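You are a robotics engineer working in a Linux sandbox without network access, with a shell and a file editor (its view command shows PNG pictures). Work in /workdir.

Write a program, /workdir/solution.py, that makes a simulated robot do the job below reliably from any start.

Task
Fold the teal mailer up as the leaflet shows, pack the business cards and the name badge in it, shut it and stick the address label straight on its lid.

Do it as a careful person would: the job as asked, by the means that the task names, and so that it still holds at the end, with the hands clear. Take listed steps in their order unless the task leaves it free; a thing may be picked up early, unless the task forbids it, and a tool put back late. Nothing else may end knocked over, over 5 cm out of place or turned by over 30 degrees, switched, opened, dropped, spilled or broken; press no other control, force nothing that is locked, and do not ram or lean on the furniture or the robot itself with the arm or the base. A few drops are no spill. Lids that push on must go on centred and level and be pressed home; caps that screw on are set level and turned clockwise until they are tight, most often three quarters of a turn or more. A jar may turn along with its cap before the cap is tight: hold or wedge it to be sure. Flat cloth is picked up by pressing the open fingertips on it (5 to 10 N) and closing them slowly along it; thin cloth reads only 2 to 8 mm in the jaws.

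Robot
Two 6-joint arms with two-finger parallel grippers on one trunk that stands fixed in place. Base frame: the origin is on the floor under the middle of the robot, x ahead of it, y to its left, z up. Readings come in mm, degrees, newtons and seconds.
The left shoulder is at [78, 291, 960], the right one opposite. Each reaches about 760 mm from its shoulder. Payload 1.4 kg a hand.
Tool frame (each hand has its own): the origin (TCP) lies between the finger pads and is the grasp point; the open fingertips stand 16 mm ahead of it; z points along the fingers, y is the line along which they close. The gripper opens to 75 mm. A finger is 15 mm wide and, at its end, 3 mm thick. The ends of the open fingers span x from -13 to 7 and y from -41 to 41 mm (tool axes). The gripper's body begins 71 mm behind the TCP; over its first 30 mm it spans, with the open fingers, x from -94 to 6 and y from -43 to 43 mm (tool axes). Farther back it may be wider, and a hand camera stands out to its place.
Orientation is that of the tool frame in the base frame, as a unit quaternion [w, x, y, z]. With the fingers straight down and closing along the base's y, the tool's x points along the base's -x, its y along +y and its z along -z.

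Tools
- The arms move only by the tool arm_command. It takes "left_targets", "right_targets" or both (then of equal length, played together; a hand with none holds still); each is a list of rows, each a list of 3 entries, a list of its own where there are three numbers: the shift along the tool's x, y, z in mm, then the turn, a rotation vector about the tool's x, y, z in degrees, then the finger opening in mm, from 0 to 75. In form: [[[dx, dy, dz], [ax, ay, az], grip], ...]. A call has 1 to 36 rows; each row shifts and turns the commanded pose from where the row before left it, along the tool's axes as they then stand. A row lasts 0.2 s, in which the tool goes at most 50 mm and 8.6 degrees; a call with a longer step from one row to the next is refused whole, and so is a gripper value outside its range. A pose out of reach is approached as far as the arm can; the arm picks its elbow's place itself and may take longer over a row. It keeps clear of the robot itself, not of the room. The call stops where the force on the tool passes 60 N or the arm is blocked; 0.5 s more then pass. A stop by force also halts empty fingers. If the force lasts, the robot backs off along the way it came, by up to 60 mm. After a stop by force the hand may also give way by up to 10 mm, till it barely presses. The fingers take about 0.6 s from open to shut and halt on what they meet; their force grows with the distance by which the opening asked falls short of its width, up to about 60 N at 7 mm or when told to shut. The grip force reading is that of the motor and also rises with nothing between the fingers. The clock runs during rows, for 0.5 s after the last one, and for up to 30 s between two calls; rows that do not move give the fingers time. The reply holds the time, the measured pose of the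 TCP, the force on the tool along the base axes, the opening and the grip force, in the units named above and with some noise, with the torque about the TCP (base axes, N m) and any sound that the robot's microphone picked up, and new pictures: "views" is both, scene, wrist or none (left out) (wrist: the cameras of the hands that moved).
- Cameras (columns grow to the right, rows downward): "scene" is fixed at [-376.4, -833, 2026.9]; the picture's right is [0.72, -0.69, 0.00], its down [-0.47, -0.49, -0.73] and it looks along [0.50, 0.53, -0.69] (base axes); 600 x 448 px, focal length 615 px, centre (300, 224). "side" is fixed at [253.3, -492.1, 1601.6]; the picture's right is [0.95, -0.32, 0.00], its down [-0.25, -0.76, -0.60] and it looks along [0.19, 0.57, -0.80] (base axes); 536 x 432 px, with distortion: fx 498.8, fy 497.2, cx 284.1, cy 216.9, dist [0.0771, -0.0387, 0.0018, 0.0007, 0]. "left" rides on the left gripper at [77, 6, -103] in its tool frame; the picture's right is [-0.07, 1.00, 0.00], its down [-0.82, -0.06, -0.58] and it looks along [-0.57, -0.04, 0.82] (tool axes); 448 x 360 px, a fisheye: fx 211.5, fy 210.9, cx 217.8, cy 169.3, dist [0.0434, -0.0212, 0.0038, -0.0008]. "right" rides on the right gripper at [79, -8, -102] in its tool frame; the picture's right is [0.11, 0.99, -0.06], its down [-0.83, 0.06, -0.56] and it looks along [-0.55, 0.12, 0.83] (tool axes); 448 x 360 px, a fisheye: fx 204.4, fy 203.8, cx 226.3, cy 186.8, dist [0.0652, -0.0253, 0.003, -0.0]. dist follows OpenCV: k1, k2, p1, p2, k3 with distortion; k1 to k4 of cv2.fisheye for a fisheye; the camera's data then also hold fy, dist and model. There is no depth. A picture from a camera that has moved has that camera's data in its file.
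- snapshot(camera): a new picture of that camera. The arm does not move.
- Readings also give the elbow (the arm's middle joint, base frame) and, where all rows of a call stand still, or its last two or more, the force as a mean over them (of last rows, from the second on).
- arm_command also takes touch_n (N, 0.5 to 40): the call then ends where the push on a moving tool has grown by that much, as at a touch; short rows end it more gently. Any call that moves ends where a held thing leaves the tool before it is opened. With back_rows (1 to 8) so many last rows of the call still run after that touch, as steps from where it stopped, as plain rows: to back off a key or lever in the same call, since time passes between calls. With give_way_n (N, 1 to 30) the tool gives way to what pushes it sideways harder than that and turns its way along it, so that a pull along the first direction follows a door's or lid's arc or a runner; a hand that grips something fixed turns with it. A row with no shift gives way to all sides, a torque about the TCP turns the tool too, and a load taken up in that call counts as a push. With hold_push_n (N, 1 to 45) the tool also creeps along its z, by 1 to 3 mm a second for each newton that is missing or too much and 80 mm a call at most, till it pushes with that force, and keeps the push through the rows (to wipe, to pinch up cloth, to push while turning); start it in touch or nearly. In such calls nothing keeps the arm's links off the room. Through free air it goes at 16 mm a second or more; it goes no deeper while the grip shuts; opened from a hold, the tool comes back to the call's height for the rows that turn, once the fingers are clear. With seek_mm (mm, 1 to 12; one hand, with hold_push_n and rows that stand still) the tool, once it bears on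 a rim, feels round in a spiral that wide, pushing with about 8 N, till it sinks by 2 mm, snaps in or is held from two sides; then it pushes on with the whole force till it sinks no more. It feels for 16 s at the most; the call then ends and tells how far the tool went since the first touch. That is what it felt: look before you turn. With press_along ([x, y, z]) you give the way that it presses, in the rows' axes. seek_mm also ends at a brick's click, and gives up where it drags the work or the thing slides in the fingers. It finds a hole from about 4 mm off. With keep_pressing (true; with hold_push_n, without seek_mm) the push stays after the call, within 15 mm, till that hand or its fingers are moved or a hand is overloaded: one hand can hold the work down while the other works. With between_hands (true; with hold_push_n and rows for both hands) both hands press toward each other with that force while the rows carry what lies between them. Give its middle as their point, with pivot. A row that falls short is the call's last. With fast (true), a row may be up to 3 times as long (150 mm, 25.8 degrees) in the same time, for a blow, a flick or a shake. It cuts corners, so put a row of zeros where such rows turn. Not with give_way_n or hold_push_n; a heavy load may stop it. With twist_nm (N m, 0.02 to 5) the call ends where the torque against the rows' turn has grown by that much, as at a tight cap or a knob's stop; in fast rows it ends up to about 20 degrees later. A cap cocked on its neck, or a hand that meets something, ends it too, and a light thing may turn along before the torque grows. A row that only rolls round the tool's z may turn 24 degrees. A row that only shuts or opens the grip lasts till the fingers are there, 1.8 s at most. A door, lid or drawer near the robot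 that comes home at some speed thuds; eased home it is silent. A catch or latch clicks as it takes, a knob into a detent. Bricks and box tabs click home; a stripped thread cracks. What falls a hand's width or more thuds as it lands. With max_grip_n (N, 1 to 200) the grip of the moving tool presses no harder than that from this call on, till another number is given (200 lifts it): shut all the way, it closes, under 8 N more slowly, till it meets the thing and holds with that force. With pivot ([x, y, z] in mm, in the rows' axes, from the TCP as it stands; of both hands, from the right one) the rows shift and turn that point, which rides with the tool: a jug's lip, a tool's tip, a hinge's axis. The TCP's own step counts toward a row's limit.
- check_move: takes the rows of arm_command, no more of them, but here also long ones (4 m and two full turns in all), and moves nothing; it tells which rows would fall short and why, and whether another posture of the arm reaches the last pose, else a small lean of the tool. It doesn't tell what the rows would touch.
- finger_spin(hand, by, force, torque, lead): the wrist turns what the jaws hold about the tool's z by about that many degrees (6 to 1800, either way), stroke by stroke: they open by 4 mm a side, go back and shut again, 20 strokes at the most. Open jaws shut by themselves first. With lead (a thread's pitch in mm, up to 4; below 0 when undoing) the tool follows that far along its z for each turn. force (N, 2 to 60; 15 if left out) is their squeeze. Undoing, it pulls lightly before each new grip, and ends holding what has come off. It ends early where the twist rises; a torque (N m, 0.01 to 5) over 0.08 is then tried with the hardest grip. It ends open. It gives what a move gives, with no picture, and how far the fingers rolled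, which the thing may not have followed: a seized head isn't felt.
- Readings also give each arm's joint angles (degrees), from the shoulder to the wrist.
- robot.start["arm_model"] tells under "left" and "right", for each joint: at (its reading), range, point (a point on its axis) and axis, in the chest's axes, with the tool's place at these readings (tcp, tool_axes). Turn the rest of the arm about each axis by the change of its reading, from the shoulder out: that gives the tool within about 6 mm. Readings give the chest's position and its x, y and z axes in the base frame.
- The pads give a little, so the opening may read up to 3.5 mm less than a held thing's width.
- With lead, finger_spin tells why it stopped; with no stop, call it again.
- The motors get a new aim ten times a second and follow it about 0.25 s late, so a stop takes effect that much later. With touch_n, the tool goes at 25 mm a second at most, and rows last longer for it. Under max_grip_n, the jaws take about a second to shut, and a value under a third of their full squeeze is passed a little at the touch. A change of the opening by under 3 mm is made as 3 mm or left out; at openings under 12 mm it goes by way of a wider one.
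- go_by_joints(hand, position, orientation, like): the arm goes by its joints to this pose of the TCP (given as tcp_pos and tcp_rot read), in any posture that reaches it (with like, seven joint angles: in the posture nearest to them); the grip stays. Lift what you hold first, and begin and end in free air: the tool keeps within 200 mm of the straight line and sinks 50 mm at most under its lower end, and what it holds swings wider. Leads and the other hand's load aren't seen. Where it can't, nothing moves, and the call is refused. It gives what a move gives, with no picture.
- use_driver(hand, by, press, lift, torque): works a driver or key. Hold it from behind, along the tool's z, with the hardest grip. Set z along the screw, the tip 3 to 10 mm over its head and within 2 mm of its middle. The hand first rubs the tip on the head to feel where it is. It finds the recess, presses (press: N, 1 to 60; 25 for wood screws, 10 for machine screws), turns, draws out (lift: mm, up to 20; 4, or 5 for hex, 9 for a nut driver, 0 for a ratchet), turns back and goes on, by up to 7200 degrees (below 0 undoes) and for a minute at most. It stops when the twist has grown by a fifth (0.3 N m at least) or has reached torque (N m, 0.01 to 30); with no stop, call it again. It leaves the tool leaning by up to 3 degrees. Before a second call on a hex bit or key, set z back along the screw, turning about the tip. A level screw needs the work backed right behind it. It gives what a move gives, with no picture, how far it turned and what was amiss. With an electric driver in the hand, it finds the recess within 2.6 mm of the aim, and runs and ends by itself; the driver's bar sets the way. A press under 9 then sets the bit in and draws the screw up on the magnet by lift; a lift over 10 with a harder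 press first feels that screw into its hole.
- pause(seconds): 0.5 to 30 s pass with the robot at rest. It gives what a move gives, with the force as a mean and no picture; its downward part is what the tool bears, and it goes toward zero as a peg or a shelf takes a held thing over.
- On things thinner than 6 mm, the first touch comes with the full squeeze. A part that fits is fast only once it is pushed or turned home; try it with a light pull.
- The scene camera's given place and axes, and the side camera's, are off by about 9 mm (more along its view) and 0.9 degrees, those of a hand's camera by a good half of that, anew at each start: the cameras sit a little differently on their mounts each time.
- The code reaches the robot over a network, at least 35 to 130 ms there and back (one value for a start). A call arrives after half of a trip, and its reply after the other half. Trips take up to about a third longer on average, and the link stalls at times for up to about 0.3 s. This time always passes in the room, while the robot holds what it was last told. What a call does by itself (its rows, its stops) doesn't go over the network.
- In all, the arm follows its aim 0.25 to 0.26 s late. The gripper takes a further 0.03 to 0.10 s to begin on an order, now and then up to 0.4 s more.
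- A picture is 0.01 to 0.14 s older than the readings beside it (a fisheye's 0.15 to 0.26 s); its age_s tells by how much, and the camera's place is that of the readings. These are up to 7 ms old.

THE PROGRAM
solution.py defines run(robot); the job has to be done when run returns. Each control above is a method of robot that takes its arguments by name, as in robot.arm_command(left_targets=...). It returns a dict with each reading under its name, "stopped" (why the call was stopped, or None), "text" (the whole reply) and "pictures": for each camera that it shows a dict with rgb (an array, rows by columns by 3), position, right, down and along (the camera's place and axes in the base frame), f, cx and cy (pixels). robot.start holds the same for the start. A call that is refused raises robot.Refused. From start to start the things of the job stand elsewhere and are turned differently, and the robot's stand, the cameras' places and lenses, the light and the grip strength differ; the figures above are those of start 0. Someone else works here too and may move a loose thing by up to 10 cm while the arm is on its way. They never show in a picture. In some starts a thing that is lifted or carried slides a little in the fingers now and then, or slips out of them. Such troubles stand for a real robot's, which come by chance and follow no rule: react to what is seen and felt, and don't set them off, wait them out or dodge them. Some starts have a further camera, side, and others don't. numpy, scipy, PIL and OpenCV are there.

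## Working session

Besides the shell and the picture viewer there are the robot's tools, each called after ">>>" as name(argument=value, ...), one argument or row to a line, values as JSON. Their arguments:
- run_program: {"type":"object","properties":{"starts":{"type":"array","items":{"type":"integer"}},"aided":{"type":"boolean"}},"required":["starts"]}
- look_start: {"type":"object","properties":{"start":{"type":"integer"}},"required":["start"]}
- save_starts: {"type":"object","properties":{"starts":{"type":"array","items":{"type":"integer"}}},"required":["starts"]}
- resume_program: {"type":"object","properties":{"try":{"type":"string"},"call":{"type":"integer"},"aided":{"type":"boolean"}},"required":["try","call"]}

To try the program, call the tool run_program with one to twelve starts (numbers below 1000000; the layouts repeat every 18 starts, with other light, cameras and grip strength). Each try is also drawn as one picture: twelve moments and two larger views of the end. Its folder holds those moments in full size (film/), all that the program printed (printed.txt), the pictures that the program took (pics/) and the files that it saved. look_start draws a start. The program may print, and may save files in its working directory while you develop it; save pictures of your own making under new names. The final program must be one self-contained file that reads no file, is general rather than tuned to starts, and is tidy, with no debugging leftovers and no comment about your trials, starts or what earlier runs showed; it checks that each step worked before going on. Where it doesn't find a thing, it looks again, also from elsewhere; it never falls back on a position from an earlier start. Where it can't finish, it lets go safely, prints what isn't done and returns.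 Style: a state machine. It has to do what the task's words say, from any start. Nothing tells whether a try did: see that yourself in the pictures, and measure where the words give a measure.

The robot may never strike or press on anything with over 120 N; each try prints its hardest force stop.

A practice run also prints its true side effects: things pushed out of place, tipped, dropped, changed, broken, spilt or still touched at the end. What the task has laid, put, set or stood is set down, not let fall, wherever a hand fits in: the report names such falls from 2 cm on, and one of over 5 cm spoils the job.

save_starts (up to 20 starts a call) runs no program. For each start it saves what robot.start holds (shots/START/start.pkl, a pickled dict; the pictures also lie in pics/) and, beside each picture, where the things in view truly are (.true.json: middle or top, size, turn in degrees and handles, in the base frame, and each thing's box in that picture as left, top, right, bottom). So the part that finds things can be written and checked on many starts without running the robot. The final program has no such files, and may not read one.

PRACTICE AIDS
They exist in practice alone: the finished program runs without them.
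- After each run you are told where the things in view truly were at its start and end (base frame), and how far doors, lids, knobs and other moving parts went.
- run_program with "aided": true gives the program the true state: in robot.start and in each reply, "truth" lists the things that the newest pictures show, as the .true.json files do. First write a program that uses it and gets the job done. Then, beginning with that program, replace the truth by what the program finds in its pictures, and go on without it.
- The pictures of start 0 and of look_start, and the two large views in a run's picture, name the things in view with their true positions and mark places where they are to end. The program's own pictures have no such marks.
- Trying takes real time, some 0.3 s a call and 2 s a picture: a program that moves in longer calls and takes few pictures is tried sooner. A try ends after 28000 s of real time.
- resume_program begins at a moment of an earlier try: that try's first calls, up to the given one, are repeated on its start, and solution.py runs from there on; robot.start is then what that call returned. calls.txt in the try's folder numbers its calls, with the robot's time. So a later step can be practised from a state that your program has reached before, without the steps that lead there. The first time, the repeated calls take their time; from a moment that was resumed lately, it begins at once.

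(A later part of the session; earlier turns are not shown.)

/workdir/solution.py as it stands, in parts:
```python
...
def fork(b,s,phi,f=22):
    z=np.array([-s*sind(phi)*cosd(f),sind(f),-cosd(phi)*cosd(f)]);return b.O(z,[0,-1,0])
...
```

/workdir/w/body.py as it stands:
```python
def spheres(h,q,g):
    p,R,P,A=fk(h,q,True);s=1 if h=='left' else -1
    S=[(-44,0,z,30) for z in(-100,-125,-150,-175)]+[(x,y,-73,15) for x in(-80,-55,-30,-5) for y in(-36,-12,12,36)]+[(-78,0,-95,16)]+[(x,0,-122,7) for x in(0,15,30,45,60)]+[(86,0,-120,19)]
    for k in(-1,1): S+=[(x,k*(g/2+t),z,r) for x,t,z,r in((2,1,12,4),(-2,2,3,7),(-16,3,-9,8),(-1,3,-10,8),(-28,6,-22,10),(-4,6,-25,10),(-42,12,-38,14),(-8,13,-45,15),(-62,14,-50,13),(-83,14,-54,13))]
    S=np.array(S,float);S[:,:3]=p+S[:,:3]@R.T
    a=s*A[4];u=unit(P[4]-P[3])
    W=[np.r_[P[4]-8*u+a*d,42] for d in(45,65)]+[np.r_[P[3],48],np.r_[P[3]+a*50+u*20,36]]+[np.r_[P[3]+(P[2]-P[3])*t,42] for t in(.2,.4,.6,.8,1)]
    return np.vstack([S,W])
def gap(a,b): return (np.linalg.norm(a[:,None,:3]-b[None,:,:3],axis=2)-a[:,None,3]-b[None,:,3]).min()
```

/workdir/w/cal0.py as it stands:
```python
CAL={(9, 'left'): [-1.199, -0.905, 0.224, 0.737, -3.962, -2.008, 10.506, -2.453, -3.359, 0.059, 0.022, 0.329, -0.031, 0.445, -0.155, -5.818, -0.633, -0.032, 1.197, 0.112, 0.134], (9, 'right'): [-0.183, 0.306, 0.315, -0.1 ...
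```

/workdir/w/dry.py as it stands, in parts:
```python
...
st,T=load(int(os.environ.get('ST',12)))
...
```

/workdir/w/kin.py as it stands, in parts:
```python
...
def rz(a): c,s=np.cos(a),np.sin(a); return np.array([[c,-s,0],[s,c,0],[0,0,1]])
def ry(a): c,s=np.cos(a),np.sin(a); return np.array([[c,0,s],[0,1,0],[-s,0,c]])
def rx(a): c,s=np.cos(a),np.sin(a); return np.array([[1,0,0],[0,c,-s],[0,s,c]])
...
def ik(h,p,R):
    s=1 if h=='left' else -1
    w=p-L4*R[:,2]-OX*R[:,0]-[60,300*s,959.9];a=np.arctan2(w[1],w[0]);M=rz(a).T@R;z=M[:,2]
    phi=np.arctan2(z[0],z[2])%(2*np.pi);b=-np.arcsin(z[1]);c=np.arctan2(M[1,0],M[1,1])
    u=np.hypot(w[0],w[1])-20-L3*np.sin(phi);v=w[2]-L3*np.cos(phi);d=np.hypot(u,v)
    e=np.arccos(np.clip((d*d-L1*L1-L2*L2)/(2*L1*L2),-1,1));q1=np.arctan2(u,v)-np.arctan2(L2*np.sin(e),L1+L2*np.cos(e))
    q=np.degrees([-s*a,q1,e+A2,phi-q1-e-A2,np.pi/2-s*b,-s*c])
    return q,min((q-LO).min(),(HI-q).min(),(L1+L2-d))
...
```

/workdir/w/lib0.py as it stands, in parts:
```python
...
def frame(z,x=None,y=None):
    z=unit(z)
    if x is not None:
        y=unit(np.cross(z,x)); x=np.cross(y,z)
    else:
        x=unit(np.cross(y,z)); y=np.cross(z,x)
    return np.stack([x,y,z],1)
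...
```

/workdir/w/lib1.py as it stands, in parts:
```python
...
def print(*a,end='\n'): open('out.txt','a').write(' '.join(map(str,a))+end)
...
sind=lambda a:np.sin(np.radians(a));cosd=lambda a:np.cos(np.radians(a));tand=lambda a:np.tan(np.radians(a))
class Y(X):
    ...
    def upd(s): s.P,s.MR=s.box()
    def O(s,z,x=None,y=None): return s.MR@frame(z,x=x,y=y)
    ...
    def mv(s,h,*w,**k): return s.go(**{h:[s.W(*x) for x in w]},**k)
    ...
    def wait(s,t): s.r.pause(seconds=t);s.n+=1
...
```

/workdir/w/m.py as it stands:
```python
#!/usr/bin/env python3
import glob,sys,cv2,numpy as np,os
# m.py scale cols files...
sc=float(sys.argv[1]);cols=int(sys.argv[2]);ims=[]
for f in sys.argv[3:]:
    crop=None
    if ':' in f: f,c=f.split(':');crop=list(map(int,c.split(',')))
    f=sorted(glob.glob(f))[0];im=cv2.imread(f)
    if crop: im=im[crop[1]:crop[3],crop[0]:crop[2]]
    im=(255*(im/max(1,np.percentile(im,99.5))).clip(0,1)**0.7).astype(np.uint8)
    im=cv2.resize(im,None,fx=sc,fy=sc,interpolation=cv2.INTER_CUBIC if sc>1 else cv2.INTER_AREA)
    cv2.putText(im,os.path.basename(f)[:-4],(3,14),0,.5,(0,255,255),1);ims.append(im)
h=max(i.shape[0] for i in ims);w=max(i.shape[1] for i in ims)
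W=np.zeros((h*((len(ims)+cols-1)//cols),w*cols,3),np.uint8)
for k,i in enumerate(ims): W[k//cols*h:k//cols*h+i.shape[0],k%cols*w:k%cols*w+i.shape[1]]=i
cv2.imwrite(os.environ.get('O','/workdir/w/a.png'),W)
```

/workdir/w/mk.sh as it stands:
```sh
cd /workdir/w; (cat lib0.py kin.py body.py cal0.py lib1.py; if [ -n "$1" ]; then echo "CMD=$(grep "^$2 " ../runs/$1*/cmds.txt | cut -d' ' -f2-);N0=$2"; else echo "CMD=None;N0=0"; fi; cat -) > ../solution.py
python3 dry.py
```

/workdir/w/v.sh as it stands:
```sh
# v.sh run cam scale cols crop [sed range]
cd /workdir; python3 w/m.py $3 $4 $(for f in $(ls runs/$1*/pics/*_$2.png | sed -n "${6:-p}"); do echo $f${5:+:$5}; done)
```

View /workdir/w/a.png

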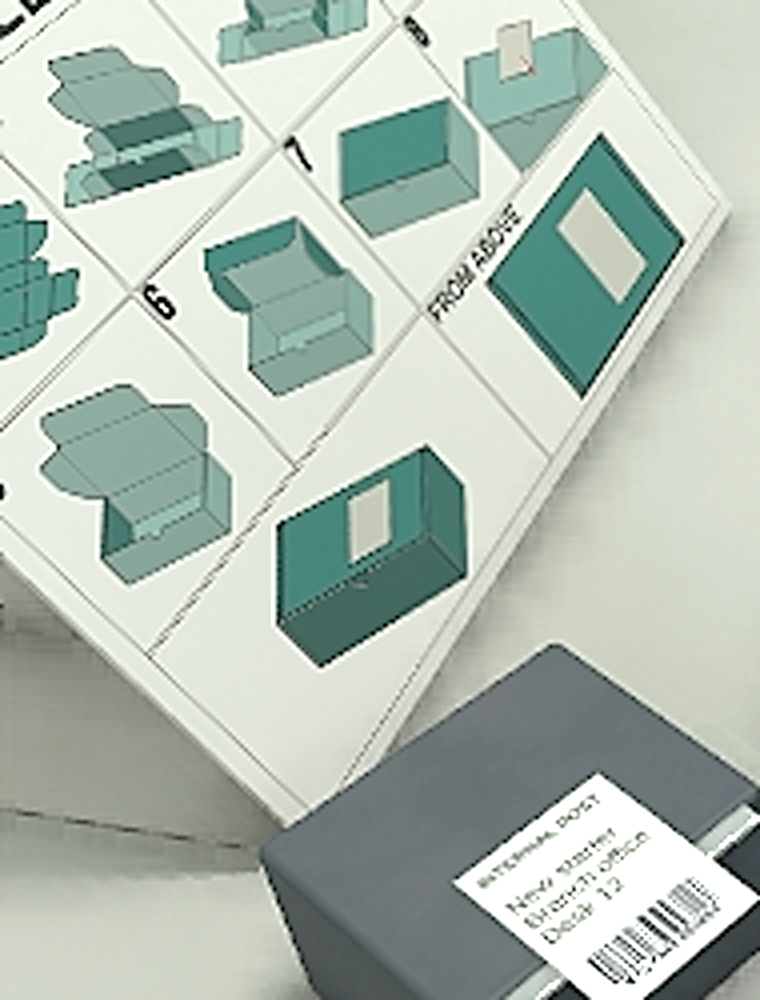

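View /workdir/w/b.png

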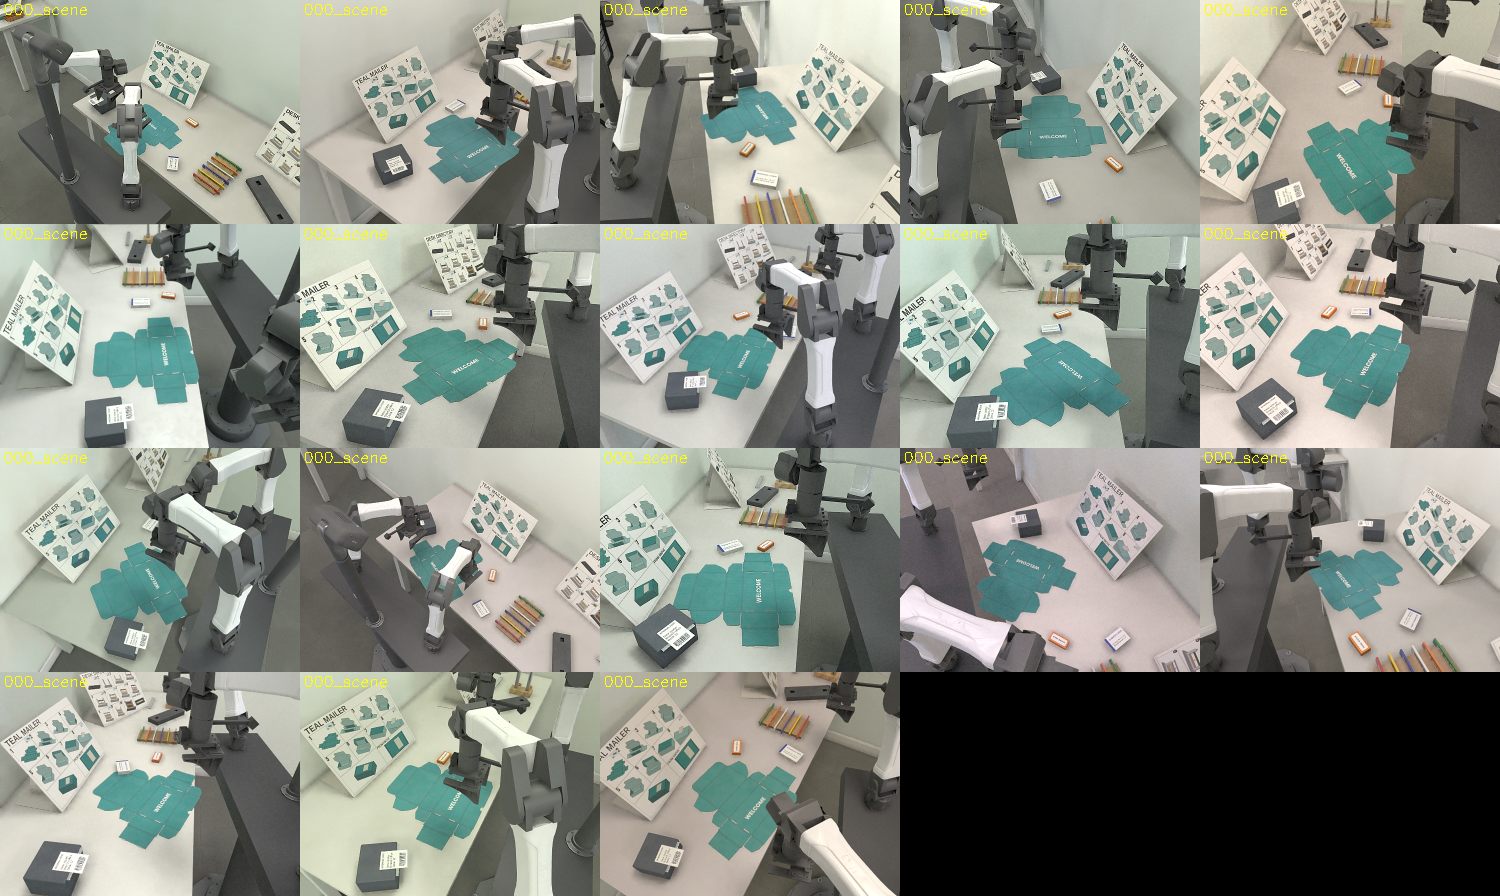

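```bash
cd /workdir; cat >> w/steps.txt <<'E'
def sidepose(b,s,roll=0):
    Bq=ry(np.radians(s*roll));return Bq@[-s*2.5,-5,28]+[s*100.6,0,0],b.MR@Bq@b.MR.T@fork(b,s,0,25),0
def side(b,h):
    s=-1 if h==L else 1
    b.mv(h,*[((s*(103+95*cosd(a)),0,95*sind(a)),fork(b,s,p),0) for a,p in((45,60),(60,55),(75,50),(90,50))],v=12,views='both')
    for phi,g,z,f in((50,50,45,0),(25,50,45,0),(5,48,40,0),(0,38,26,0),(-5,25,22,0),(-8,0,22,5),(-8,0,22,5),(-14,0,22,10),(-20,0,22,15),(-4,0,22,3),(-2,7,24,0)):
        r=b.mv(h,((s*(102-g/2*cosd(phi)-(g==0)*4),0,z+g/2*sind(phi)),fork(b,s,phi),g,(0,0,-f)),*[(None,None,g,(0,0,-f))]*2,v=8,w=5,views='both')
E
cat > /tmp/m.txt <<'E'
def main(robot):
    b=Y(robot,12);s=-1
    p,Q,g=sidepose(b,1);b.mv(R,(p,Q,30),(p,Q,0),(p,Q,0),(p,Q,0,(0,0,-5)))
    Q=b.O([.45,1.1,-1],[0,-1,0])
    b.mv(L,((-190,100,120),None,0),((-190,0,100),b.O([.9,.5,-1],[0,-1,0]),0),((-140,14,12),None,0),views='both');b.upd()
    b.mv(L,((-92,14,12),b.O([.9,.8,-1],[0,-1,0]),0),((-72,22,12),Q,0),((-62,35,12),Q,0),v=10,views='both');b.wait(15)
    b.mv(L,((-62,10,30),None,0),((-62,0,75),None,0),v=10,views='both')
    b.mv(L,((-240,0,70),fork(b,s,65),0))
    b.mv(R,sidepose(b,1),sidepose(b,1,19),w=4,views='both')
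    b.mv(L,((-180,0,65),None,0),views='both')
    b.mv(R,sidepose(b,1),(None,None,0,(0,0,-5)),w=3,views='both');b.upd()
    side(b,L)
    b.mv(L,(None,None,40),(None,None,40),(None,None,40),views='both')
E
cat w/steps.txt /tmp/m.txt | sh w/mk.sh 033 154
```

```text
#172 gap3 l e-21,5,-24 F0,-1,0 w0.0  M 418 15 758 -84 0 bw=86 fw=88 lbe=75 lfe=92 rbe=90 r
#173 gap-11 l e-26,1,-38 F0,-1,0 w0.0  M 418 15 758 -84 0 bw=86 fw=88 lbe=75 lfe=92 rbe=90
```

```bash
cd /workdir; cat >> w/steps.txt <<'E'
        if (phi,g)==(-5,25): o=R if h==L else L;b.mv(o,(None,None,30),(None,None,30),(None,None,30),((-s*100,-30,90),None,30),((-s*170,-30,110),None,30))
E
cat w/steps.txt /tmp/m.txt | sh w/mk.sh 033 154
```

```text
(no output)
```

>>> resume_program(
  try="033_start12",
  call=154,
  aided=true,
)

```text
start 12: the program ran to its end; ended at 757 s after 23 calls; force stops 0; side effects: none; picture: runs/034_start12/film.png
truly, at the start (base frame, mm): teal mailer middle [423.0, -19.0, 758.0], turned -85.0 degrees; business cards middle [555.0, -256.0, 767.0], turned -146.0 degrees; teal mailer inside top [427.0, -19.0, 759.0], turned -85.0 degrees; name badge middle [410.0, -282.0, 765.0], turned 55.0 degrees; address label middle [616.0, 239.0, 833.0], turned -124.0 degrees; name slat middle [331.0, -508.0, 774.0], turned -96.0 degrees; name slat middle [369.0, -512.0, 774.0], turned -96.0 degrees; teal mailer left front ear middle [331.0, 96.0, 758.0], turned to -0.0 degrees (shut 90.0, open 0.0); name slat middle [407.0, -516.0, 774.0], turned -96.0 degrees; teal mailer front wall middle [340.0, -26.0, 758.0], turned to 0.0 degrees (shut 90.0, open 0.0); slat holder middle [426.0, -518.0, 764.0], turned -96.0 degrees; name slat middle [445.0, -520.0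, 774.0], turned -96.0 degrees; teal mailer left outer wall middle [412.0, 111.0, 758.0], turned to 0.0 degrees (shut 90.0, open 0.0); teal mailer left wall top middle [409.0, 142.0, 758.0], turned to 0.0 degrees (shut 90.0, open 0.0); teal mailer left inner wall middle [407.0, 172.0, 758.0], turned to 0.0 degrees (shut 90.0, open 0.0); name slat middle [483.0, -525.0, 774.0], turned -96.0 degrees
truly, at the end (base frame, mm): teal mailer middle [420.0, 7.0, 758.0], turned -84.0 degrees; business cards middle [555.0, -256.0, 767.0], turned -146.0 degrees; teal mailer inside top [424.0, 7.0, 759.0], turned -84.0 degrees; name badge middle [410.0, -283.0, 765.0], turned 55.0 degrees; address label middle [616.0, 238.0, 832.0], turned -123.0 degrees; teal mailer left outer wall middle [410.0, 107.0, 787.0], turned to 89.5 degrees (shut 90.0, open 0.0); teal mailer left inner wall middle [410.0, 102.0, 788.0], turned to 97.0 degrees (shut 90.0, open 0.0); teal mailer left wall top middle [410.0, 105.0, 817.0], turned to 82.2 degrees (shut 90.0, open 0.0); teal mailer left front ear middle [378.0, 101.0, 787.0], turned to 89.5 degrees (shut 90.0, open 0.0); teal mailer left back ear middle [442.0, 108.0, 787.0], turned to 89.5 degrees (shut 90.0, open 0.0); teal mailer right wall top middle [430.0, -92.0, 816.0], turned to 86.7 degrees (shut 90.0, open 0.0); teal mailer left lid wing middle [470.0, 126.0, 871.0], turned to 0.1 degrees (shut 90.0, open 0.0); teal mailer front wall middle [364.0, 1.0, 787.0], turned to 87.7 degrees (shut 90.0, open 0.0); teal mailer right lid wing middle [493.0, -101.0, 871.0], turned to 0.5 degrees (shut 90.0, open 0.0); teal mailer right front ear middle [398.0, -95.0, 787.0], turned to 89.5 degrees (shut 90.0, open 0.0); teal mailer right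 outer wall middle [430.0, -94.0, 787.0], turned to 89.5 degrees (shut 90.0, open 0.0)
truly, parts that move: teal mailer left front ear turns from 90 (shut) to 0 (open) degrees: -0 at the start, -0 to 113.5 on the way, 89.5 at the end; teal mailer front wall turns from 90 (shut) to 0 (open) degrees: 0 at the start, 0 to 87.7 on the way, 87.7 at the end; teal mailer left outer wall turns from 90 (shut) to 0 (open) degrees: 0 at the start, 0 to 90.6 on the way, 89.5 at the end; teal mailer left wall top turns from 90 (shut) to 0 (open) degrees: 0 at the start, 0 to 103.4 on the way, 82.2 at the end; teal mailer left inner wall turns from 90 (shut) to 0 (open) degrees: 0 at the start, 0 to 112.1 on the way, 97 at the end; teal mailer right inner wall turns from 90 (shut) to 0 (open) degrees: 89.1 at the start, 86.3 to 106.5 on the way, 93.5 at the end; teal mailer right outer wall turns from 90 (shut) to 0 (open) degrees: 89.7 at the start, 89.5 to 90.5 on the way, 89.5 at the end; teal mailer right wall top turns from 90 (shut) to 0 (open) degrees: 81.7 at the start, 73.8 to 94.1 on the way, 86.7 at the end
```

```bash
cd /workdir; cat runs/034*/out.txt; sh w/v.sh 034 left 0.6 5 "" '1,10p;$p'
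```

```text
#155  r e-2,-2,-4 F-1,0,2 w5.7 
#156  l e-2,1,-2 F-1,0,0 w0.0  M 417 13 758 -84 0 lbe=75 lfe=92 rbe=90 rfe=90 riw=93 row=90 rwt=87
#157  l e-2,3,-3 F-2,1,0 w0.0  M 417 13 758 -84 0 bw=87 lbe=150 lfe=114 rbe=90 rfe=90 riw=93 row=90 rwt=87
#159  l e-2,-1,-7 F1,0,-2 w0.0  M 416 13 758 -83 0 fw=88 lbe=89 lfe=92 rbe=90 rfe=90 riw=93 row=90 rwt=87
#160  l e-3,2,-2 F-1,-2,1 w0.0 
#161  r e-3,-2,-3 F1,0,0 w5.7  M 416 5 790 -84 18 bw=87 fw=88 rbe=90 rfe=90 riw=93 row=90 rwt=87
#162  l e-3,0,-2 F0,1,2 w0.0  M 416 5 790 -84 18 bw=87 fw=88 rbe=90 rfe=90 riw=93 row=90 rwt=87
#163  r e-4,-1,-3 F-1,1,2 w5.7  M 416 11 761 -84 2 fw=88 lfe=92 liw=6 low=29 lwt=7 rbe=90 rfe=90 riw=93 row=90 rwt=87
#164  l e-4,1,-6 F-1,0,0 w0.0  M 416 11 760 -84 1 lbe=89 lfe=92 liw=6 low=82 lwt=6 rbe=90 rfe=90 riw=93 row=90 rwt=87
#165  l e2,-2,5 F0,1,1 w50.4  M 416 10 759 -84 0 lbe=90 lfe=92 liw=14 low=90 lwt=28 rbe=90 rfe=90 riw=94 row=90 rwt=87
#166  l e1,-2,1 F-1,0,2 w50.4  M 416 10 758 -84 0 lbe=90 lfe=92 liw=13 low=90 lwt=62 rbe=90 rfe=90 riw=94 row=90 rwt=87
#167  l e2,-2,4 F0,1,1 w47.4  M 419 7 758 -86 0 lbe=89 lfe=92 liw=21 low=87 lwt=82 rbe=90 rfe=90 riw=94 row=90 rwt=87
#168  l e3,-3,3 F-1,0,2 w38.4  M 419 7 758 -86 0 fw=88 lbe=90 lfe=91 liw=28 low=90 lwt=103 rbe=90 rfe=90 riw=94 row=90 rwt=87
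#169  l e4,-4,4 F-1,1,2 w23.8  M 419 7 758 -86 0 lbe=90 lfe=90 liw=48 low=90 lwt=103 rbe=90 rfe=90 riw=94 row=90 rwt=87
#170  r e0,4,-2 F1,1,0 w29.7 
#171  l e5,-14,4 F-2,2,5 w13.4  M 422 2 759 -85 0 bw=87 fw=88 lbe=93 lfe=93 liw=79 low=91 lwt=88 rfe=90 row=90 rwt=87
#172  l e5,-14,4 F-1,3,5 w13.2  M 422 2 759 -85 0 bw=87 fw=88 lbe=93 lfe=93 liw=80 low=91 lwt=87 rfe=90 row=90 rwt=87
#173  l e8,-27,1 F-2,5,12 w13.8  M 427 -12 758 -85 0 fw=88 lbe=93 lfe=93 liw=80 low=91 lwt=87 rfe=90 riw=94 row=90 rwt=87
#174  l e11,-37,1 F-4,4,18 w15.0  M 433 -23 758 -84 0 fw=88 lbe=93 lfe=93 liw=81 low=91 lwt=86 rfe=90 riw=94 row=90 rwt=87
#175  l e9,-16,3 F0,-3,5 w5.5  M 426 -6 758 -84 0 fw=88 lbe=90 lfe=90 liw=112 low=90 lwt=68 rfe=90 riw=94 row=90 rwt=87
#176  l e3,-5,-1 F0,0,0 w7.2  M 420 7 758 -84 0 bw=87 fw=88 lbe=90 lfe=90 liw=98 low=90 lwt=82 rfe=90 rwt=87
#177  l e-1,-3,-2 F1,0,0 w40.1  M 420 7 758 -84 0 fw=88 lbe=90 lfe=90 liw=97 low=90 lwt=82 rfe=90 row=90 rwt=87
```

View /workdir/w/a.png

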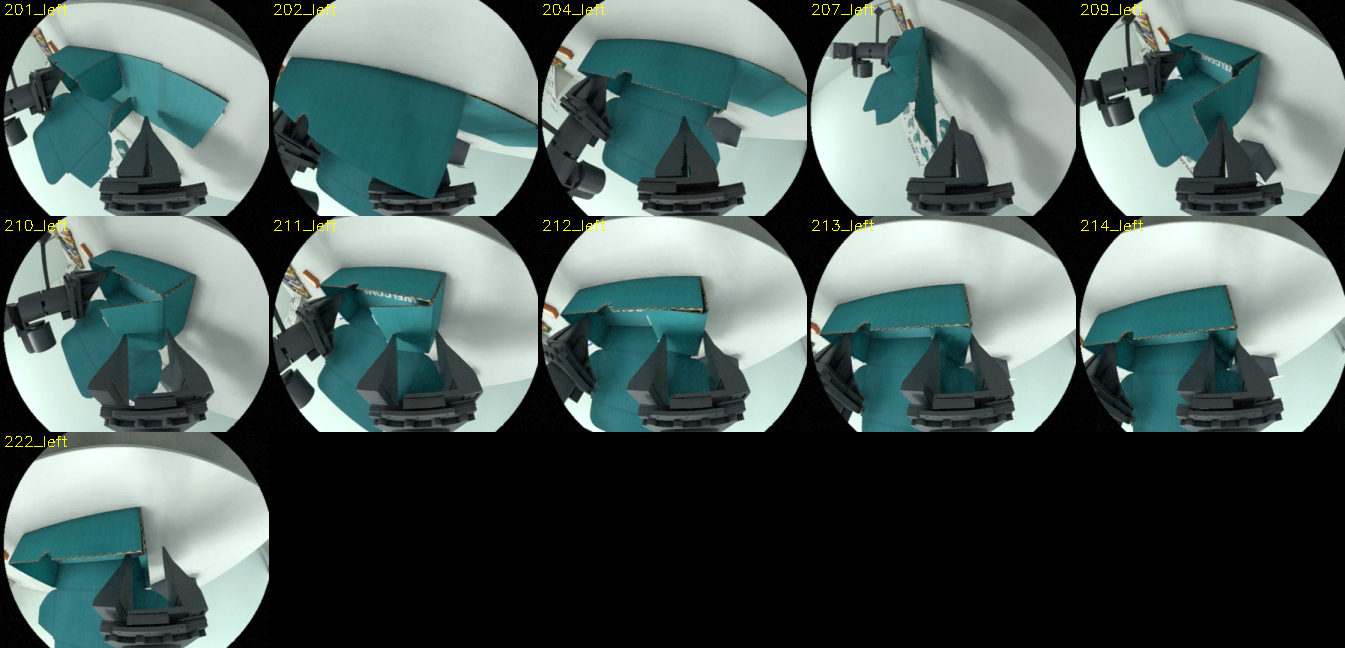

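```bash
cd /workdir; cat >> w/steps.txt <<'E'
def lidpose(b,s,lam,t,r,x=55,lean=.75):
    A=rx(np.radians(lam));T=rx(np.radians(lam+t))
    return np.array([s*x,58,57.7])+A@[0,0,108]+T@[0,0,r],b.MR@T@frame([-s*lean,0,-1],x=[s,0,0])
def wing(b,h):
    s=-1 if h==L else 1;o=R if h==L else L
    b.mv(o,lidpose(b,-s,-3,0,70,120)+(45,),lidpose(b,-s,-3,0,-14)+(45,),*[(None,None,0)]*3,(None,None,0,(0,0,-3)),views='both');b.upd()
    Q=lambda a:b.O([-s*cosd(a),sind(a),-.4],[0,-1,0]);P=lambda w,r=36:(s*(92.6+r*cosd(w)),61-r*sind(w),120)
    b.mv(h,((s*190,0,130),Q(17),0),((s*185,90,120),None,0),((s*125,90,120),None,0))
    for W in((0,25,50),(75,100),(125,148)): b.mv(h,*[(P(w),Q(17+max(0,w-40)*.4),0) for w in W],v=10,views='both')
    b.wait(15)
    b.mv(h,(P(120,45),None,0),(P(90,65),Q(40),0),((s*190,-20,150),Q(30),0),v=15,views='both')
    b.mv(o,*[(None,None,45)]*3,lidpose(b,-s,-3,0,70,120)+(45,),lidpose(b,-s,30,-30,70,190)+(45,))
E
cat > /tmp/m.txt <<'E'
def main(robot):
    b=Y(robot,12);s=-1
    for phi,g,z,f in((0,0,24,3),(-8,0,24,10),(-14,0,24,12),(-2,0,24,3),(-2,40,24,0)):
        b.mv(L,((s*98,0,z),fork(b,s,phi),g,(0,0,-f)),*[(None,None,g,(0,0,-f))]*2,v=8,w=5,views='wrist')
    b.mv(L,((-100,-30,90),None,40),((-190,-30,120),fork(b,s,30),0),views='both');b.upd()
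    wing(b,L);wing(b,R)
    b.mv(L,lidpose(b,s,-3,0,80,90)+(45,),lidpose(b,s,-3,0,16,35)+(45,),*[(None,None,0)]*3,(None,None,0,(0,0,-3)),views='both');b.upd()
    for lam,t in((-10,30),(-20,60),(-25,90),(-25,110)): b.mv(L,lidpose(b,s,lam,t,16,35)+(0,(0,0,-3)),w=5,views='both')
    b.wait(10)
    b.mv(L,lidpose(b,s,-15,70,16,35)+(0,),*[(None,None,40)]*3,lidpose(b,s,-15,70,80,90)+(40,),views='both')
E
cat w/steps.txt /tmp/m.txt | sh w/mk.sh 034 177
```

```text
#184  r e-3,-6,-13 F0,-1,0 w0.0 MARGIN -17  M 420 7 758 -84 0 bw=87 fw=88 lbe=90 lfe=90 li
#191  r e0,0,0 F0,-1,0 w45.0 MARGIN -17
```

```bash
cd /workdir/w; cat > /tmp/s.py <<'E'
import sys;sys.path.insert(0,'/workdir/w')
from kin import *;from lib0 import *
for c in((420,7),(380,0),(340,0),(460,0)):
  for yaw in(-84,-90):
    MR=rz(np.radians(yaw));o=[]
    for lean in(.75,1.2,2):
      for x,z in((55,152),(110,210)):
        R=MR@frame([-lean,-.05,-1],x=[1,0,0]);p=np.r_[c,758]+MR@[x,63,z];q,m=ik('right',p-16*R[:,2],R);o.append(int(m))
    print(c,yaw,o,q)
E
python3 /tmp/s.py
```

```text
(420, 7) -84 [16, -4, 27, 4, 25, 8] [  7.8  45.   55.   79.2  26.6 -86. ]
(420, 7) -90 [25, 8, 38, 18, 27, 25] [  7.1  33.7  74.2  60.9  27.1 -74.2]
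(380, 0) -84 [25, 8, 34, 13, 25, 15] [  7.6  33.8  73.8  72.2  26.6 -86.5]
(380, 0) -90 [33, 16, 40, 24, 27, 25] [  6.8  24.4  88.3  56.7  27.1 -74.8]
(340, 0) -84 [32, 15, 39, 19, 25, 22] [  8.4  24.   88.5  65.6  26.6 -84.7]
(340, 0) -90 [38, 21, 41, 28, 28, 25] [  7.6  15.4 100.6  51.9  27.2 -73.2]
(460, 0) -84 [-8, -28, 9, -15, 23, -13] [  6.4  67.1  13.8 101.2  26.6 -89.2]
(460, 0) -90 [10, -9, 28, 6, 26, 16] [  5.7  45.7  54.1  71.8  26.9 -77.4]
```

```bash
cd /workdir; sed -i 's/x=55,lean=.75/x=55,lean=1.2/; s/-3,0,70,120/-3,0,40,120/g' w/steps.txt; sed -i 's/80,90)/65,100)/g' /tmp/m.txt; cat w/steps.txt /tmp/m.txt | sh w/mk.sh 034 177
```

```text
#184  r e-3,-6,-15 F0,-1,0 w0.0 MARGIN 0  M 420 7 758 -84 0 bw=87 fw=88 lbe=90 lfe=90 liw=
#191  r e0,0,0 F0,-1,0 w45.0 MARGIN 0
```

```bash
cd /workdir; sed -i 's/-3,0,40,120/-3,5,36,120/g' w/steps.txt; cat w/steps.txt /tmp/m.txt | sh w/mk.sh 034 177
```

```text
#191  r e0,0,0 F0,-1,0 w45.0 MARGIN 1
```

>>> resume_program(
  try="034_start12",
  call=177,
  aided=true,
)

```text
start 12: the program ran to its end; ended at 801 s after 14 calls; force stops 0; side effects: none; picture: runs/035_start12/film.png
truly, at the start (base frame, mm): teal mailer middle [423.0, -19.0, 758.0], turned -85.0 degrees; business cards middle [555.0, -256.0, 767.0], turned -146.0 degrees; teal mailer inside top [427.0, -19.0, 759.0], turned -85.0 degrees; name badge middle [410.0, -282.0, 765.0], turned 55.0 degrees; address label middle [616.0, 239.0, 833.0], turned -124.0 degrees; name slat middle [331.0, -508.0, 774.0], turned -96.0 degrees; name slat middle [369.0, -512.0, 774.0], turned -96.0 degrees; teal mailer left front ear middle [331.0, 96.0, 758.0], turned to -0.0 degrees (shut 90.0, open 0.0); name slat middle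 [407.0, -516.0, 774.0], turned -96.0 degrees; teal mailer front wall middle [340.0, -26.0, 758.0], turned to 0.0 degrees (shut 90.0, open 0.0); slat holder middle [426.0, -518.0, 764.0], turned -96.0 degrees; name slat middle [445.0, -520.0, 774.0], turned -96.0 degrees; teal mailer left outer wall middle [412.0, 111.0, 758.0], turned to 0.0 degrees (shut 90.0, open 0.0); teal mailer left wall top middle [409.0, 142.0, 758.0], turned to 0.0 degrees (shut 90.0, open 0.0); teal mailer left inner wall middle [407.0, 172.0, 758.0], turned to 0.0 degrees (shut 90.0, open 0.0); name slat middle [483.0, -525.0, 774.0], turned -96.0 degrees
truly, at the end (base frame, mm): teal mailer middle [428.0, -3.0, 758.0], turned -84.0 degrees; business cards middle [555.0, -256.0, 767.0], turned -146.0 degrees; teal mailer inside top [432.0, -3.0, 759.0], turned -84.0 degrees; name badge middle [410.0, -283.0, 765.0], turned 55.0 degrees; address label middle [616.0, 238.0, 832.0], turned -123.0 degrees; teal mailer left lid wing middle [453.0, 95.0, 872.0], turned to 82.0 degrees (shut 90.0, open 0.0); teal mailer right lid wing middle [496.0, -111.0, 872.0], turned to 0.5 degrees (shut 90.0, open 0.0); teal mailer left wall top middle [418.0, 95.0, 817.0], turned to 84.0 degrees (shut 90.0, open 0.0); teal mailer left outer wall middle [417.0, 97.0, 787.0], turned to 89.6 degrees (shut 90.0, open 0.0); teal mailer left inner wall middle [418.0, 93.0, 788.0], turned to 96.3 degrees (shut 90.0, open 0.0); teal mailer right wall top middle [438.0, -101.0, 816.0], turned to 86.6 degrees (shut 90.0, open 0.0); teal mailer tuck flap middle [485.0, 3.0, 950.0], turned to 0.5 degrees (shut 90.0, open 0.0); teal mailer right outer wall middle [438.0, -104.0, 787.0], turned to 89.6 degrees (shut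 90.0, open 0.0); teal mailer right inner wall middle [437.0, -99.0, 788.0], turned to 93.5 degrees (shut 90.0, open 0.0); teal mailer right back ear middle [469.0, -98.0, 786.0], turned to 89.5 degrees (shut 90.0, open 0.0); teal mailer right front ear middle [407.0, -104.0, 786.0], turned to 89.5 degrees (shut 90.0, open 0.0)
truly, parts that move: teal mailer left front ear turns from 90 (shut) to 0 (open) degrees: -0 at the start, -0 to 113.5 on the way, 89.5 at the end; teal mailer front wall turns from 90 (shut) to 0 (open) degrees: 0 at the start, 0 to 89.4 on the way, 89.4 at the end; teal mailer left outer wall turns from 90 (shut) to 0 (open) degrees: 0 at the start, 0 to 90.6 on the way, 89.6 at the end; teal mailer left wall top turns from 90 (shut) to 0 (open) degrees: 0 at the start, 0 to 103.4 on the way, 84 at the end; teal mailer left inner wall turns from 90 (shut) to 0 (open) degrees: 0 at the start, 0 to 112.1 on the way, 96.3 at the end; teal mailer right inner wall turns from 90 (shut) to 0 (open) degrees: 93.5 at the start, 93.3 to 93.9 on the way, 93.5 at the end; teal mailer right outer wall turns from 90 (shut) to 0 (open) degrees: 89.6 at the start, 89.5 to 90.3 on the way, 89.6 at the end; teal mailer right wall top turns from 90 (shut) to 0 (open) degrees: 86.9 at the start, 86.6 to 87.2 on the way, 86.6 at the end
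```

```bash
cd /workdir; sed -E 's/ [lr](be|fe|ow)=[0-9]+//g' runs/035*/out.txt; sh w/v.sh 035 scene 1 5 "230,90,480,380" '2,$p'
```

```text
#178  l e-7,3,-3 F-3,0,6 w5.7  M 419 11 758 -84 0 bw=87 fw=88 liw=97 lwt=83 rwt=87
#179  l e0,-11,-4 F0,3,10 w6.0  M 429 -2 758 -84 0 bw=87 fw=88 liw=95 lwt=86 rwt=87
#180  l e4,-25,-4 F-1,5,11 w6.9  heard: click, click M 435 -18 758 -83 0 fw=88 liw=92 lwt=88 riw=94 rwt=87
#181  l e1,-10,-2 F2,-1,2 w5.7  M 428 -3 759 -84 0 fw=88 liw=96 lwt=84 riw=94 rwt=87
#182  l e2,-6,-2 F0,-1,-1 w39.7  M 428 -3 758 -84 0 fw=89 liw=96 lwt=84 riw=94 rwt=87
#183  l e-3,-2,-4 F3,1,-1 w0.0  M 428 -3 758 -84 0 liw=96 lwt=84 riw=94 rwt=87
#184  r e0,-1,2 F3,0,4 w1.3  M 428 -3 761 -84 3 bw=89 lwt=84 riw=94 rwt=87
#185  l e-1,0,0 F-1,1,1 w0.0 
#186  l e4,4,-3 F2,2,-1 w0.0  M 427 -4 761 -84 2 liw=96 llw=44 lwt=84 riw=94 rwt=87
#187  l e0,3,-5 F1,0,-1 w0.0  M 427 -4 760 -84 2 bw=89 liw=96 llw=94 lwt=84 rwt=87
#188  l e-4,2,-7 F0,2,-1 w0.0  M 427 -3 761 -84 3 bw=89 fw=89 liw=96 llw=138 lwt=84 rwt=87
#190  l e-4,0,-6 F0,-1,-2 w0.0  M 428 -3 761 -84 3 bw=89 llw=82 lwt=84 riw=94 rwt=87
#191  r e7,12,-4 F2,0,1 w45.0 MARGIN -3  right hand out of reach, approached as far as the arm can: row 10 (row 10: joint 4 at its end (1 is at the shoulder); short by 13.0 mm and 1.0 degrees)
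ABORT
```

View /workdir/w/a.png

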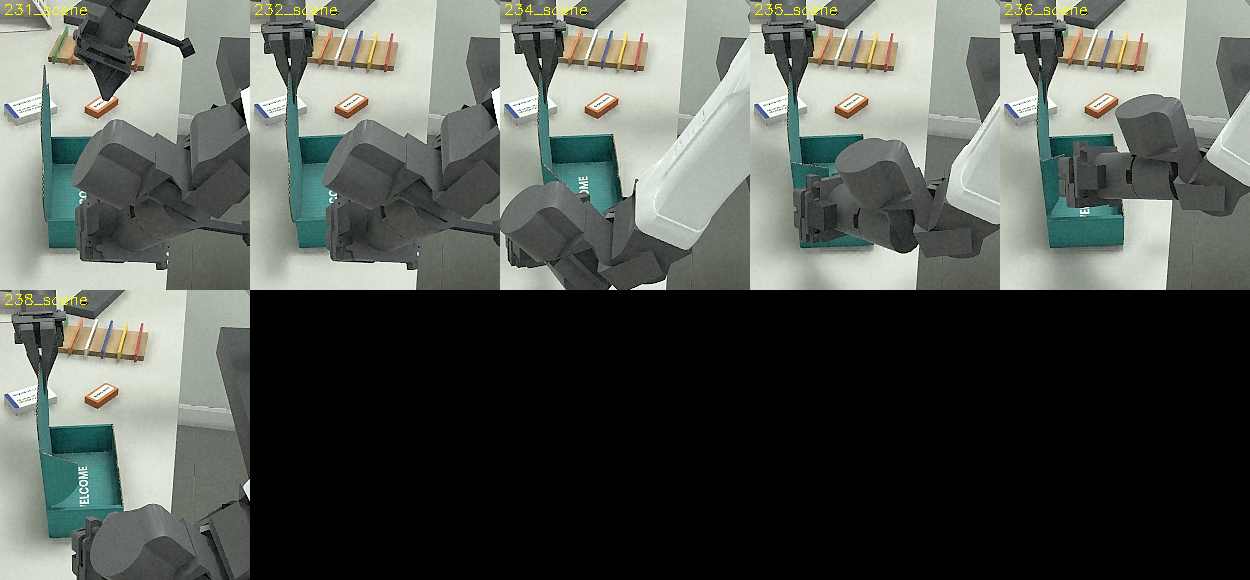

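```bash
cd /workdir; cat > /tmp/m.txt <<'E'
def main(robot):
    b=Y(robot,12);s=-1
    b.mv(L,((-220,-30,170),None,0))
    c=np.array([395,0,758.]);b.MR=rz(-np.pi/2);b.P=lambda x,y,z:c+b.MR@[x,y,z]
    b.mv(R,lidpose(b,1,0,0,-12)+(0,),v=10)
    b.mv(R,*[(None,None,45)]*3,lidpose(b,-s,-3,5,36,120)+(45,),lidpose(b,-s,30,-30,70,190)+(45,),views='both');b.upd()
    wing(b,R)
    b.mv(L,lidpose(b,s,-3,0,65,100)+(45,),lidpose(b,s,-3,0,16,45)+(45,),*[(None,None,0)]*3,(None,None,0,(0,0,-3)),views='both');b.upd()
    for lam,t in((-10,30),(-20,60),(-25,90),(-25,110)): b.mv(L,lidpose(b,s,lam,t,16,45)+(0,(0,0,-3)),w=5,views='both')
    b.wait(10)
    b.mv(L,lidpose(b,s,-15,70,16,45)+(0,),*[(None,None,40)]*3,lidpose(b,s,-15,70,65,110)+(40,),views='both')
E
cat w/steps.txt /tmp/m.txt | M='(395,0,758,-90)' sh w/mk.sh 035 190
```

```text
(no output)
```

>>> resume_program(
  try="035_start12",
  call=190,
  aided=true,
)

```text
start 12: the program ran to its end; ended at 863 s after 18 calls; force stops 0; side effects: post box flap is still touched; picture: runs/036_start12/film.png
truly, at the start (base frame, mm): teal mailer middle [423.0, -19.0, 758.0], turned -85.0 degrees; business cards middle [555.0, -256.0, 767.0], turned -146.0 degrees; teal mailer inside top [427.0, -19.0, 759.0], turned -85.0 degrees; name badge middle [410.0, -282.0, 765.0], turned 55.0 degrees; address label middle [616.0, 239.0, 833.0], turned -124.0 degrees; name slat middle [331.0, -508.0, 774.0], turned -96.0 degrees; name slat middle [369.0, -512.0, 774.0], turned -96.0 degrees; teal mailer left front ear middle [331.0, 96.0, 758.0], turned to -0.0 degrees (shut 90.0, open 0.0); name slat middle [407.0, -516.0, 774.0], turned -96.0 degrees; teal mailer front wall middle [340.0, -26.0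, 758.0], turned to 0.0 degrees (shut 90.0, open 0.0); slat holder middle [426.0, -518.0, 764.0], turned -96.0 degrees; name slat middle [445.0, -520.0, 774.0], turned -96.0 degrees; teal mailer left outer wall middle [412.0, 111.0, 758.0], turned to 0.0 degrees (shut 90.0, open 0.0); teal mailer left wall top middle [409.0, 142.0, 758.0], turned to 0.0 degrees (shut 90.0, open 0.0); teal mailer left inner wall middle [407.0, 172.0, 758.0], turned to 0.0 degrees (shut 90.0, open 0.0); name slat middle [483.0, -525.0, 774.0], turned -96.0 degrees
truly, at the end (base frame, mm): teal mailer middle [397.0, 64.0, 769.0], turned -75.0 degrees; business cards middle [555.0, -256.0, 767.0], turned -146.0 degrees; name badge middle [410.0, -283.0, 765.0], turned 55.0 degrees; address label middle [616.0, 238.0, 832.0], turned -123.0 degrees; teal mailer tuck flap middle [436.0, 53.0, 949.0], turned to 54.8 degrees (shut 90.0, open 0.0); teal mailer left lid wing middle [409.0, 152.0, 893.0], turned to 81.9 degrees (shut 90.0, open 0.0); teal mailer lid middle [454.0, 66.0, 881.0], turned to -0.7 degrees (shut 90.0, open 0.0); teal mailer left wall top middle [374.0, 152.0, 838.0], turned to 84.0 degrees (shut 90.0, open 0.0); teal mailer left inner wall middle [373.0, 153.0, 810.0], turned to 96.2 degrees (shut 90.0, open 0.0); teal mailer left outer wall middle [372.0, 158.0, 810.0], turned to 89.6 degrees (shut 90.0, open 0.0); teal mailer back wall middle [451.0, 75.0, 798.0], turned to 90.0 degrees (shut 90.0, open 0.0); teal mailer right lid wing middle [457.0, -31.0, 872.0], turned to 83.9 degrees (shut 90.0, open 0.0); teal mailer right wall top middle [424.0, -38.0, 816.0], turned to 86.5 degrees (shut 90.0, open 0.0); teal mailer front wall middle [344.0, 46.0, 798.0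], turned to 89.4 degrees (shut 90.0, open 0.0); teal mailer right outer wall middle [423.0, -37.0, 787.0], turned to 89.6 degrees (shut 90.0, open 0.0); teal mailer right inner wall middle [422.0, -32.0, 788.0], turned to 93.4 degrees (shut 90.0, open 0.0)
truly, parts that move: teal mailer left front ear turns from 90 (shut) to 0 (open) degrees: -0 at the start, -0 to 90 on the way, 89.5 at the end; teal mailer front wall turns from 90 (shut) to 0 (open) degrees: 0 at the start, 0 to 89.4 on the way, 89.4 at the end; teal mailer left outer wall turns from 90 (shut) to 0 (open) degrees: 0 at the start, 0 to 90.5 on the way, 89.6 at the end; teal mailer left wall top turns from 90 (shut) to 0 (open) degrees: 0 at the start, 0 to 88.1 on the way, 84 at the end; teal mailer left inner wall turns from 90 (shut) to 0 (open) degrees: 0 at the start, 0 to 97.3 on the way, 96.2 at the end; teal mailer left back ear turns from 90 (shut) to 0 (open) degrees: 89.5 at the start, 89.5 to 90 on the way, 89.5 at the end; teal mailer right wall top turns from 90 (shut) to 0 (open) degrees: 86.7 at the start, 86.5 to 86.7 on the way, 86.5 at the end; teal mailer left lid wing turns from 90 (shut) to 0 (open) degrees: 0.1 at the start, 0.1 to 138.4 on the way, 81.9 at the end
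```

```bash
cd /workdir; sed -E 's/ [lr](be|fe|ow|iw|wt)=[0-9]+//g' runs/036*/out.txt; sh w/v.sh 036 scene 1 5 "230,90,480,380" '2,$p'
```

```text
#191  l e-4,0,-5 F1,-2,-2 w0.0 
#192  r e4,-1,2 F4,0,1 w1.3 
#193  r e2,0,-2 F-1,2,-2 w45.0  M 408 1 758 -90 0 llw=82
#194  l e-1,1,-5 F-1,0,4 w1.2  M 410 0 761 -90 3 bw=90 fw=89 llw=82
#195  r e-2,1,-3 F2,-1,0 w0.0 
#196  r e5,-5,-1 F2,0,-1 w0.0  M 409 1 759 -91 1 llw=82 l=-2 rlw=38
#197  r e2,-5,-4 F1,-2,-1 w0.0  M 409 1 760 -90 2 llw=82 l=-2 rlw=92
#198  r e-5,-3,-9 F-1,0,0 w0.0  M 408 0 762 -90 3 bw=90 llw=82 rlw=142
#200  r e-2,0,-2 F-1,2,0 w0.0  M 408 0 762 -90 4 bw=90 llw=82 rlw=84
#201  l e1,0,-6 F1,0,0 w44.9 
#202  l e2,-2,-3 F-3,0,1 w1.1  M 409 0 763 -90 5 bw=90 llw=82 rlw=84 tf=2
#203  l e-3,-1,-4 F1,-1,3 w1.1  M 410 0 769 -90 11 bw=90 llw=82 l=5 rlw=84 tf=24
#204  l e-1,-1,-4 F2,-1,3 w1.1  M 412 1 776 -90 19 bw=90 llw=82 l=5 rlw=84 tf=53
#205  l e-2,-2,-5 F1,0,3 w1.1  M 413 1 778 -90 21 bw=90 llw=82 l=5 rlw=84 tf=80
#206  l e-3,-1,-7 F1,-1,3 w1.1  M 412 1 778 -90 21 bw=90 fw=89 llw=82 l=5 rlw=84 tf=100
#208  l e0,2,-2 F1,0,0 w40.1  M 397 64 770 -75 6 bw=90 fw=89 llw=82 rlw=84 tf=55
```

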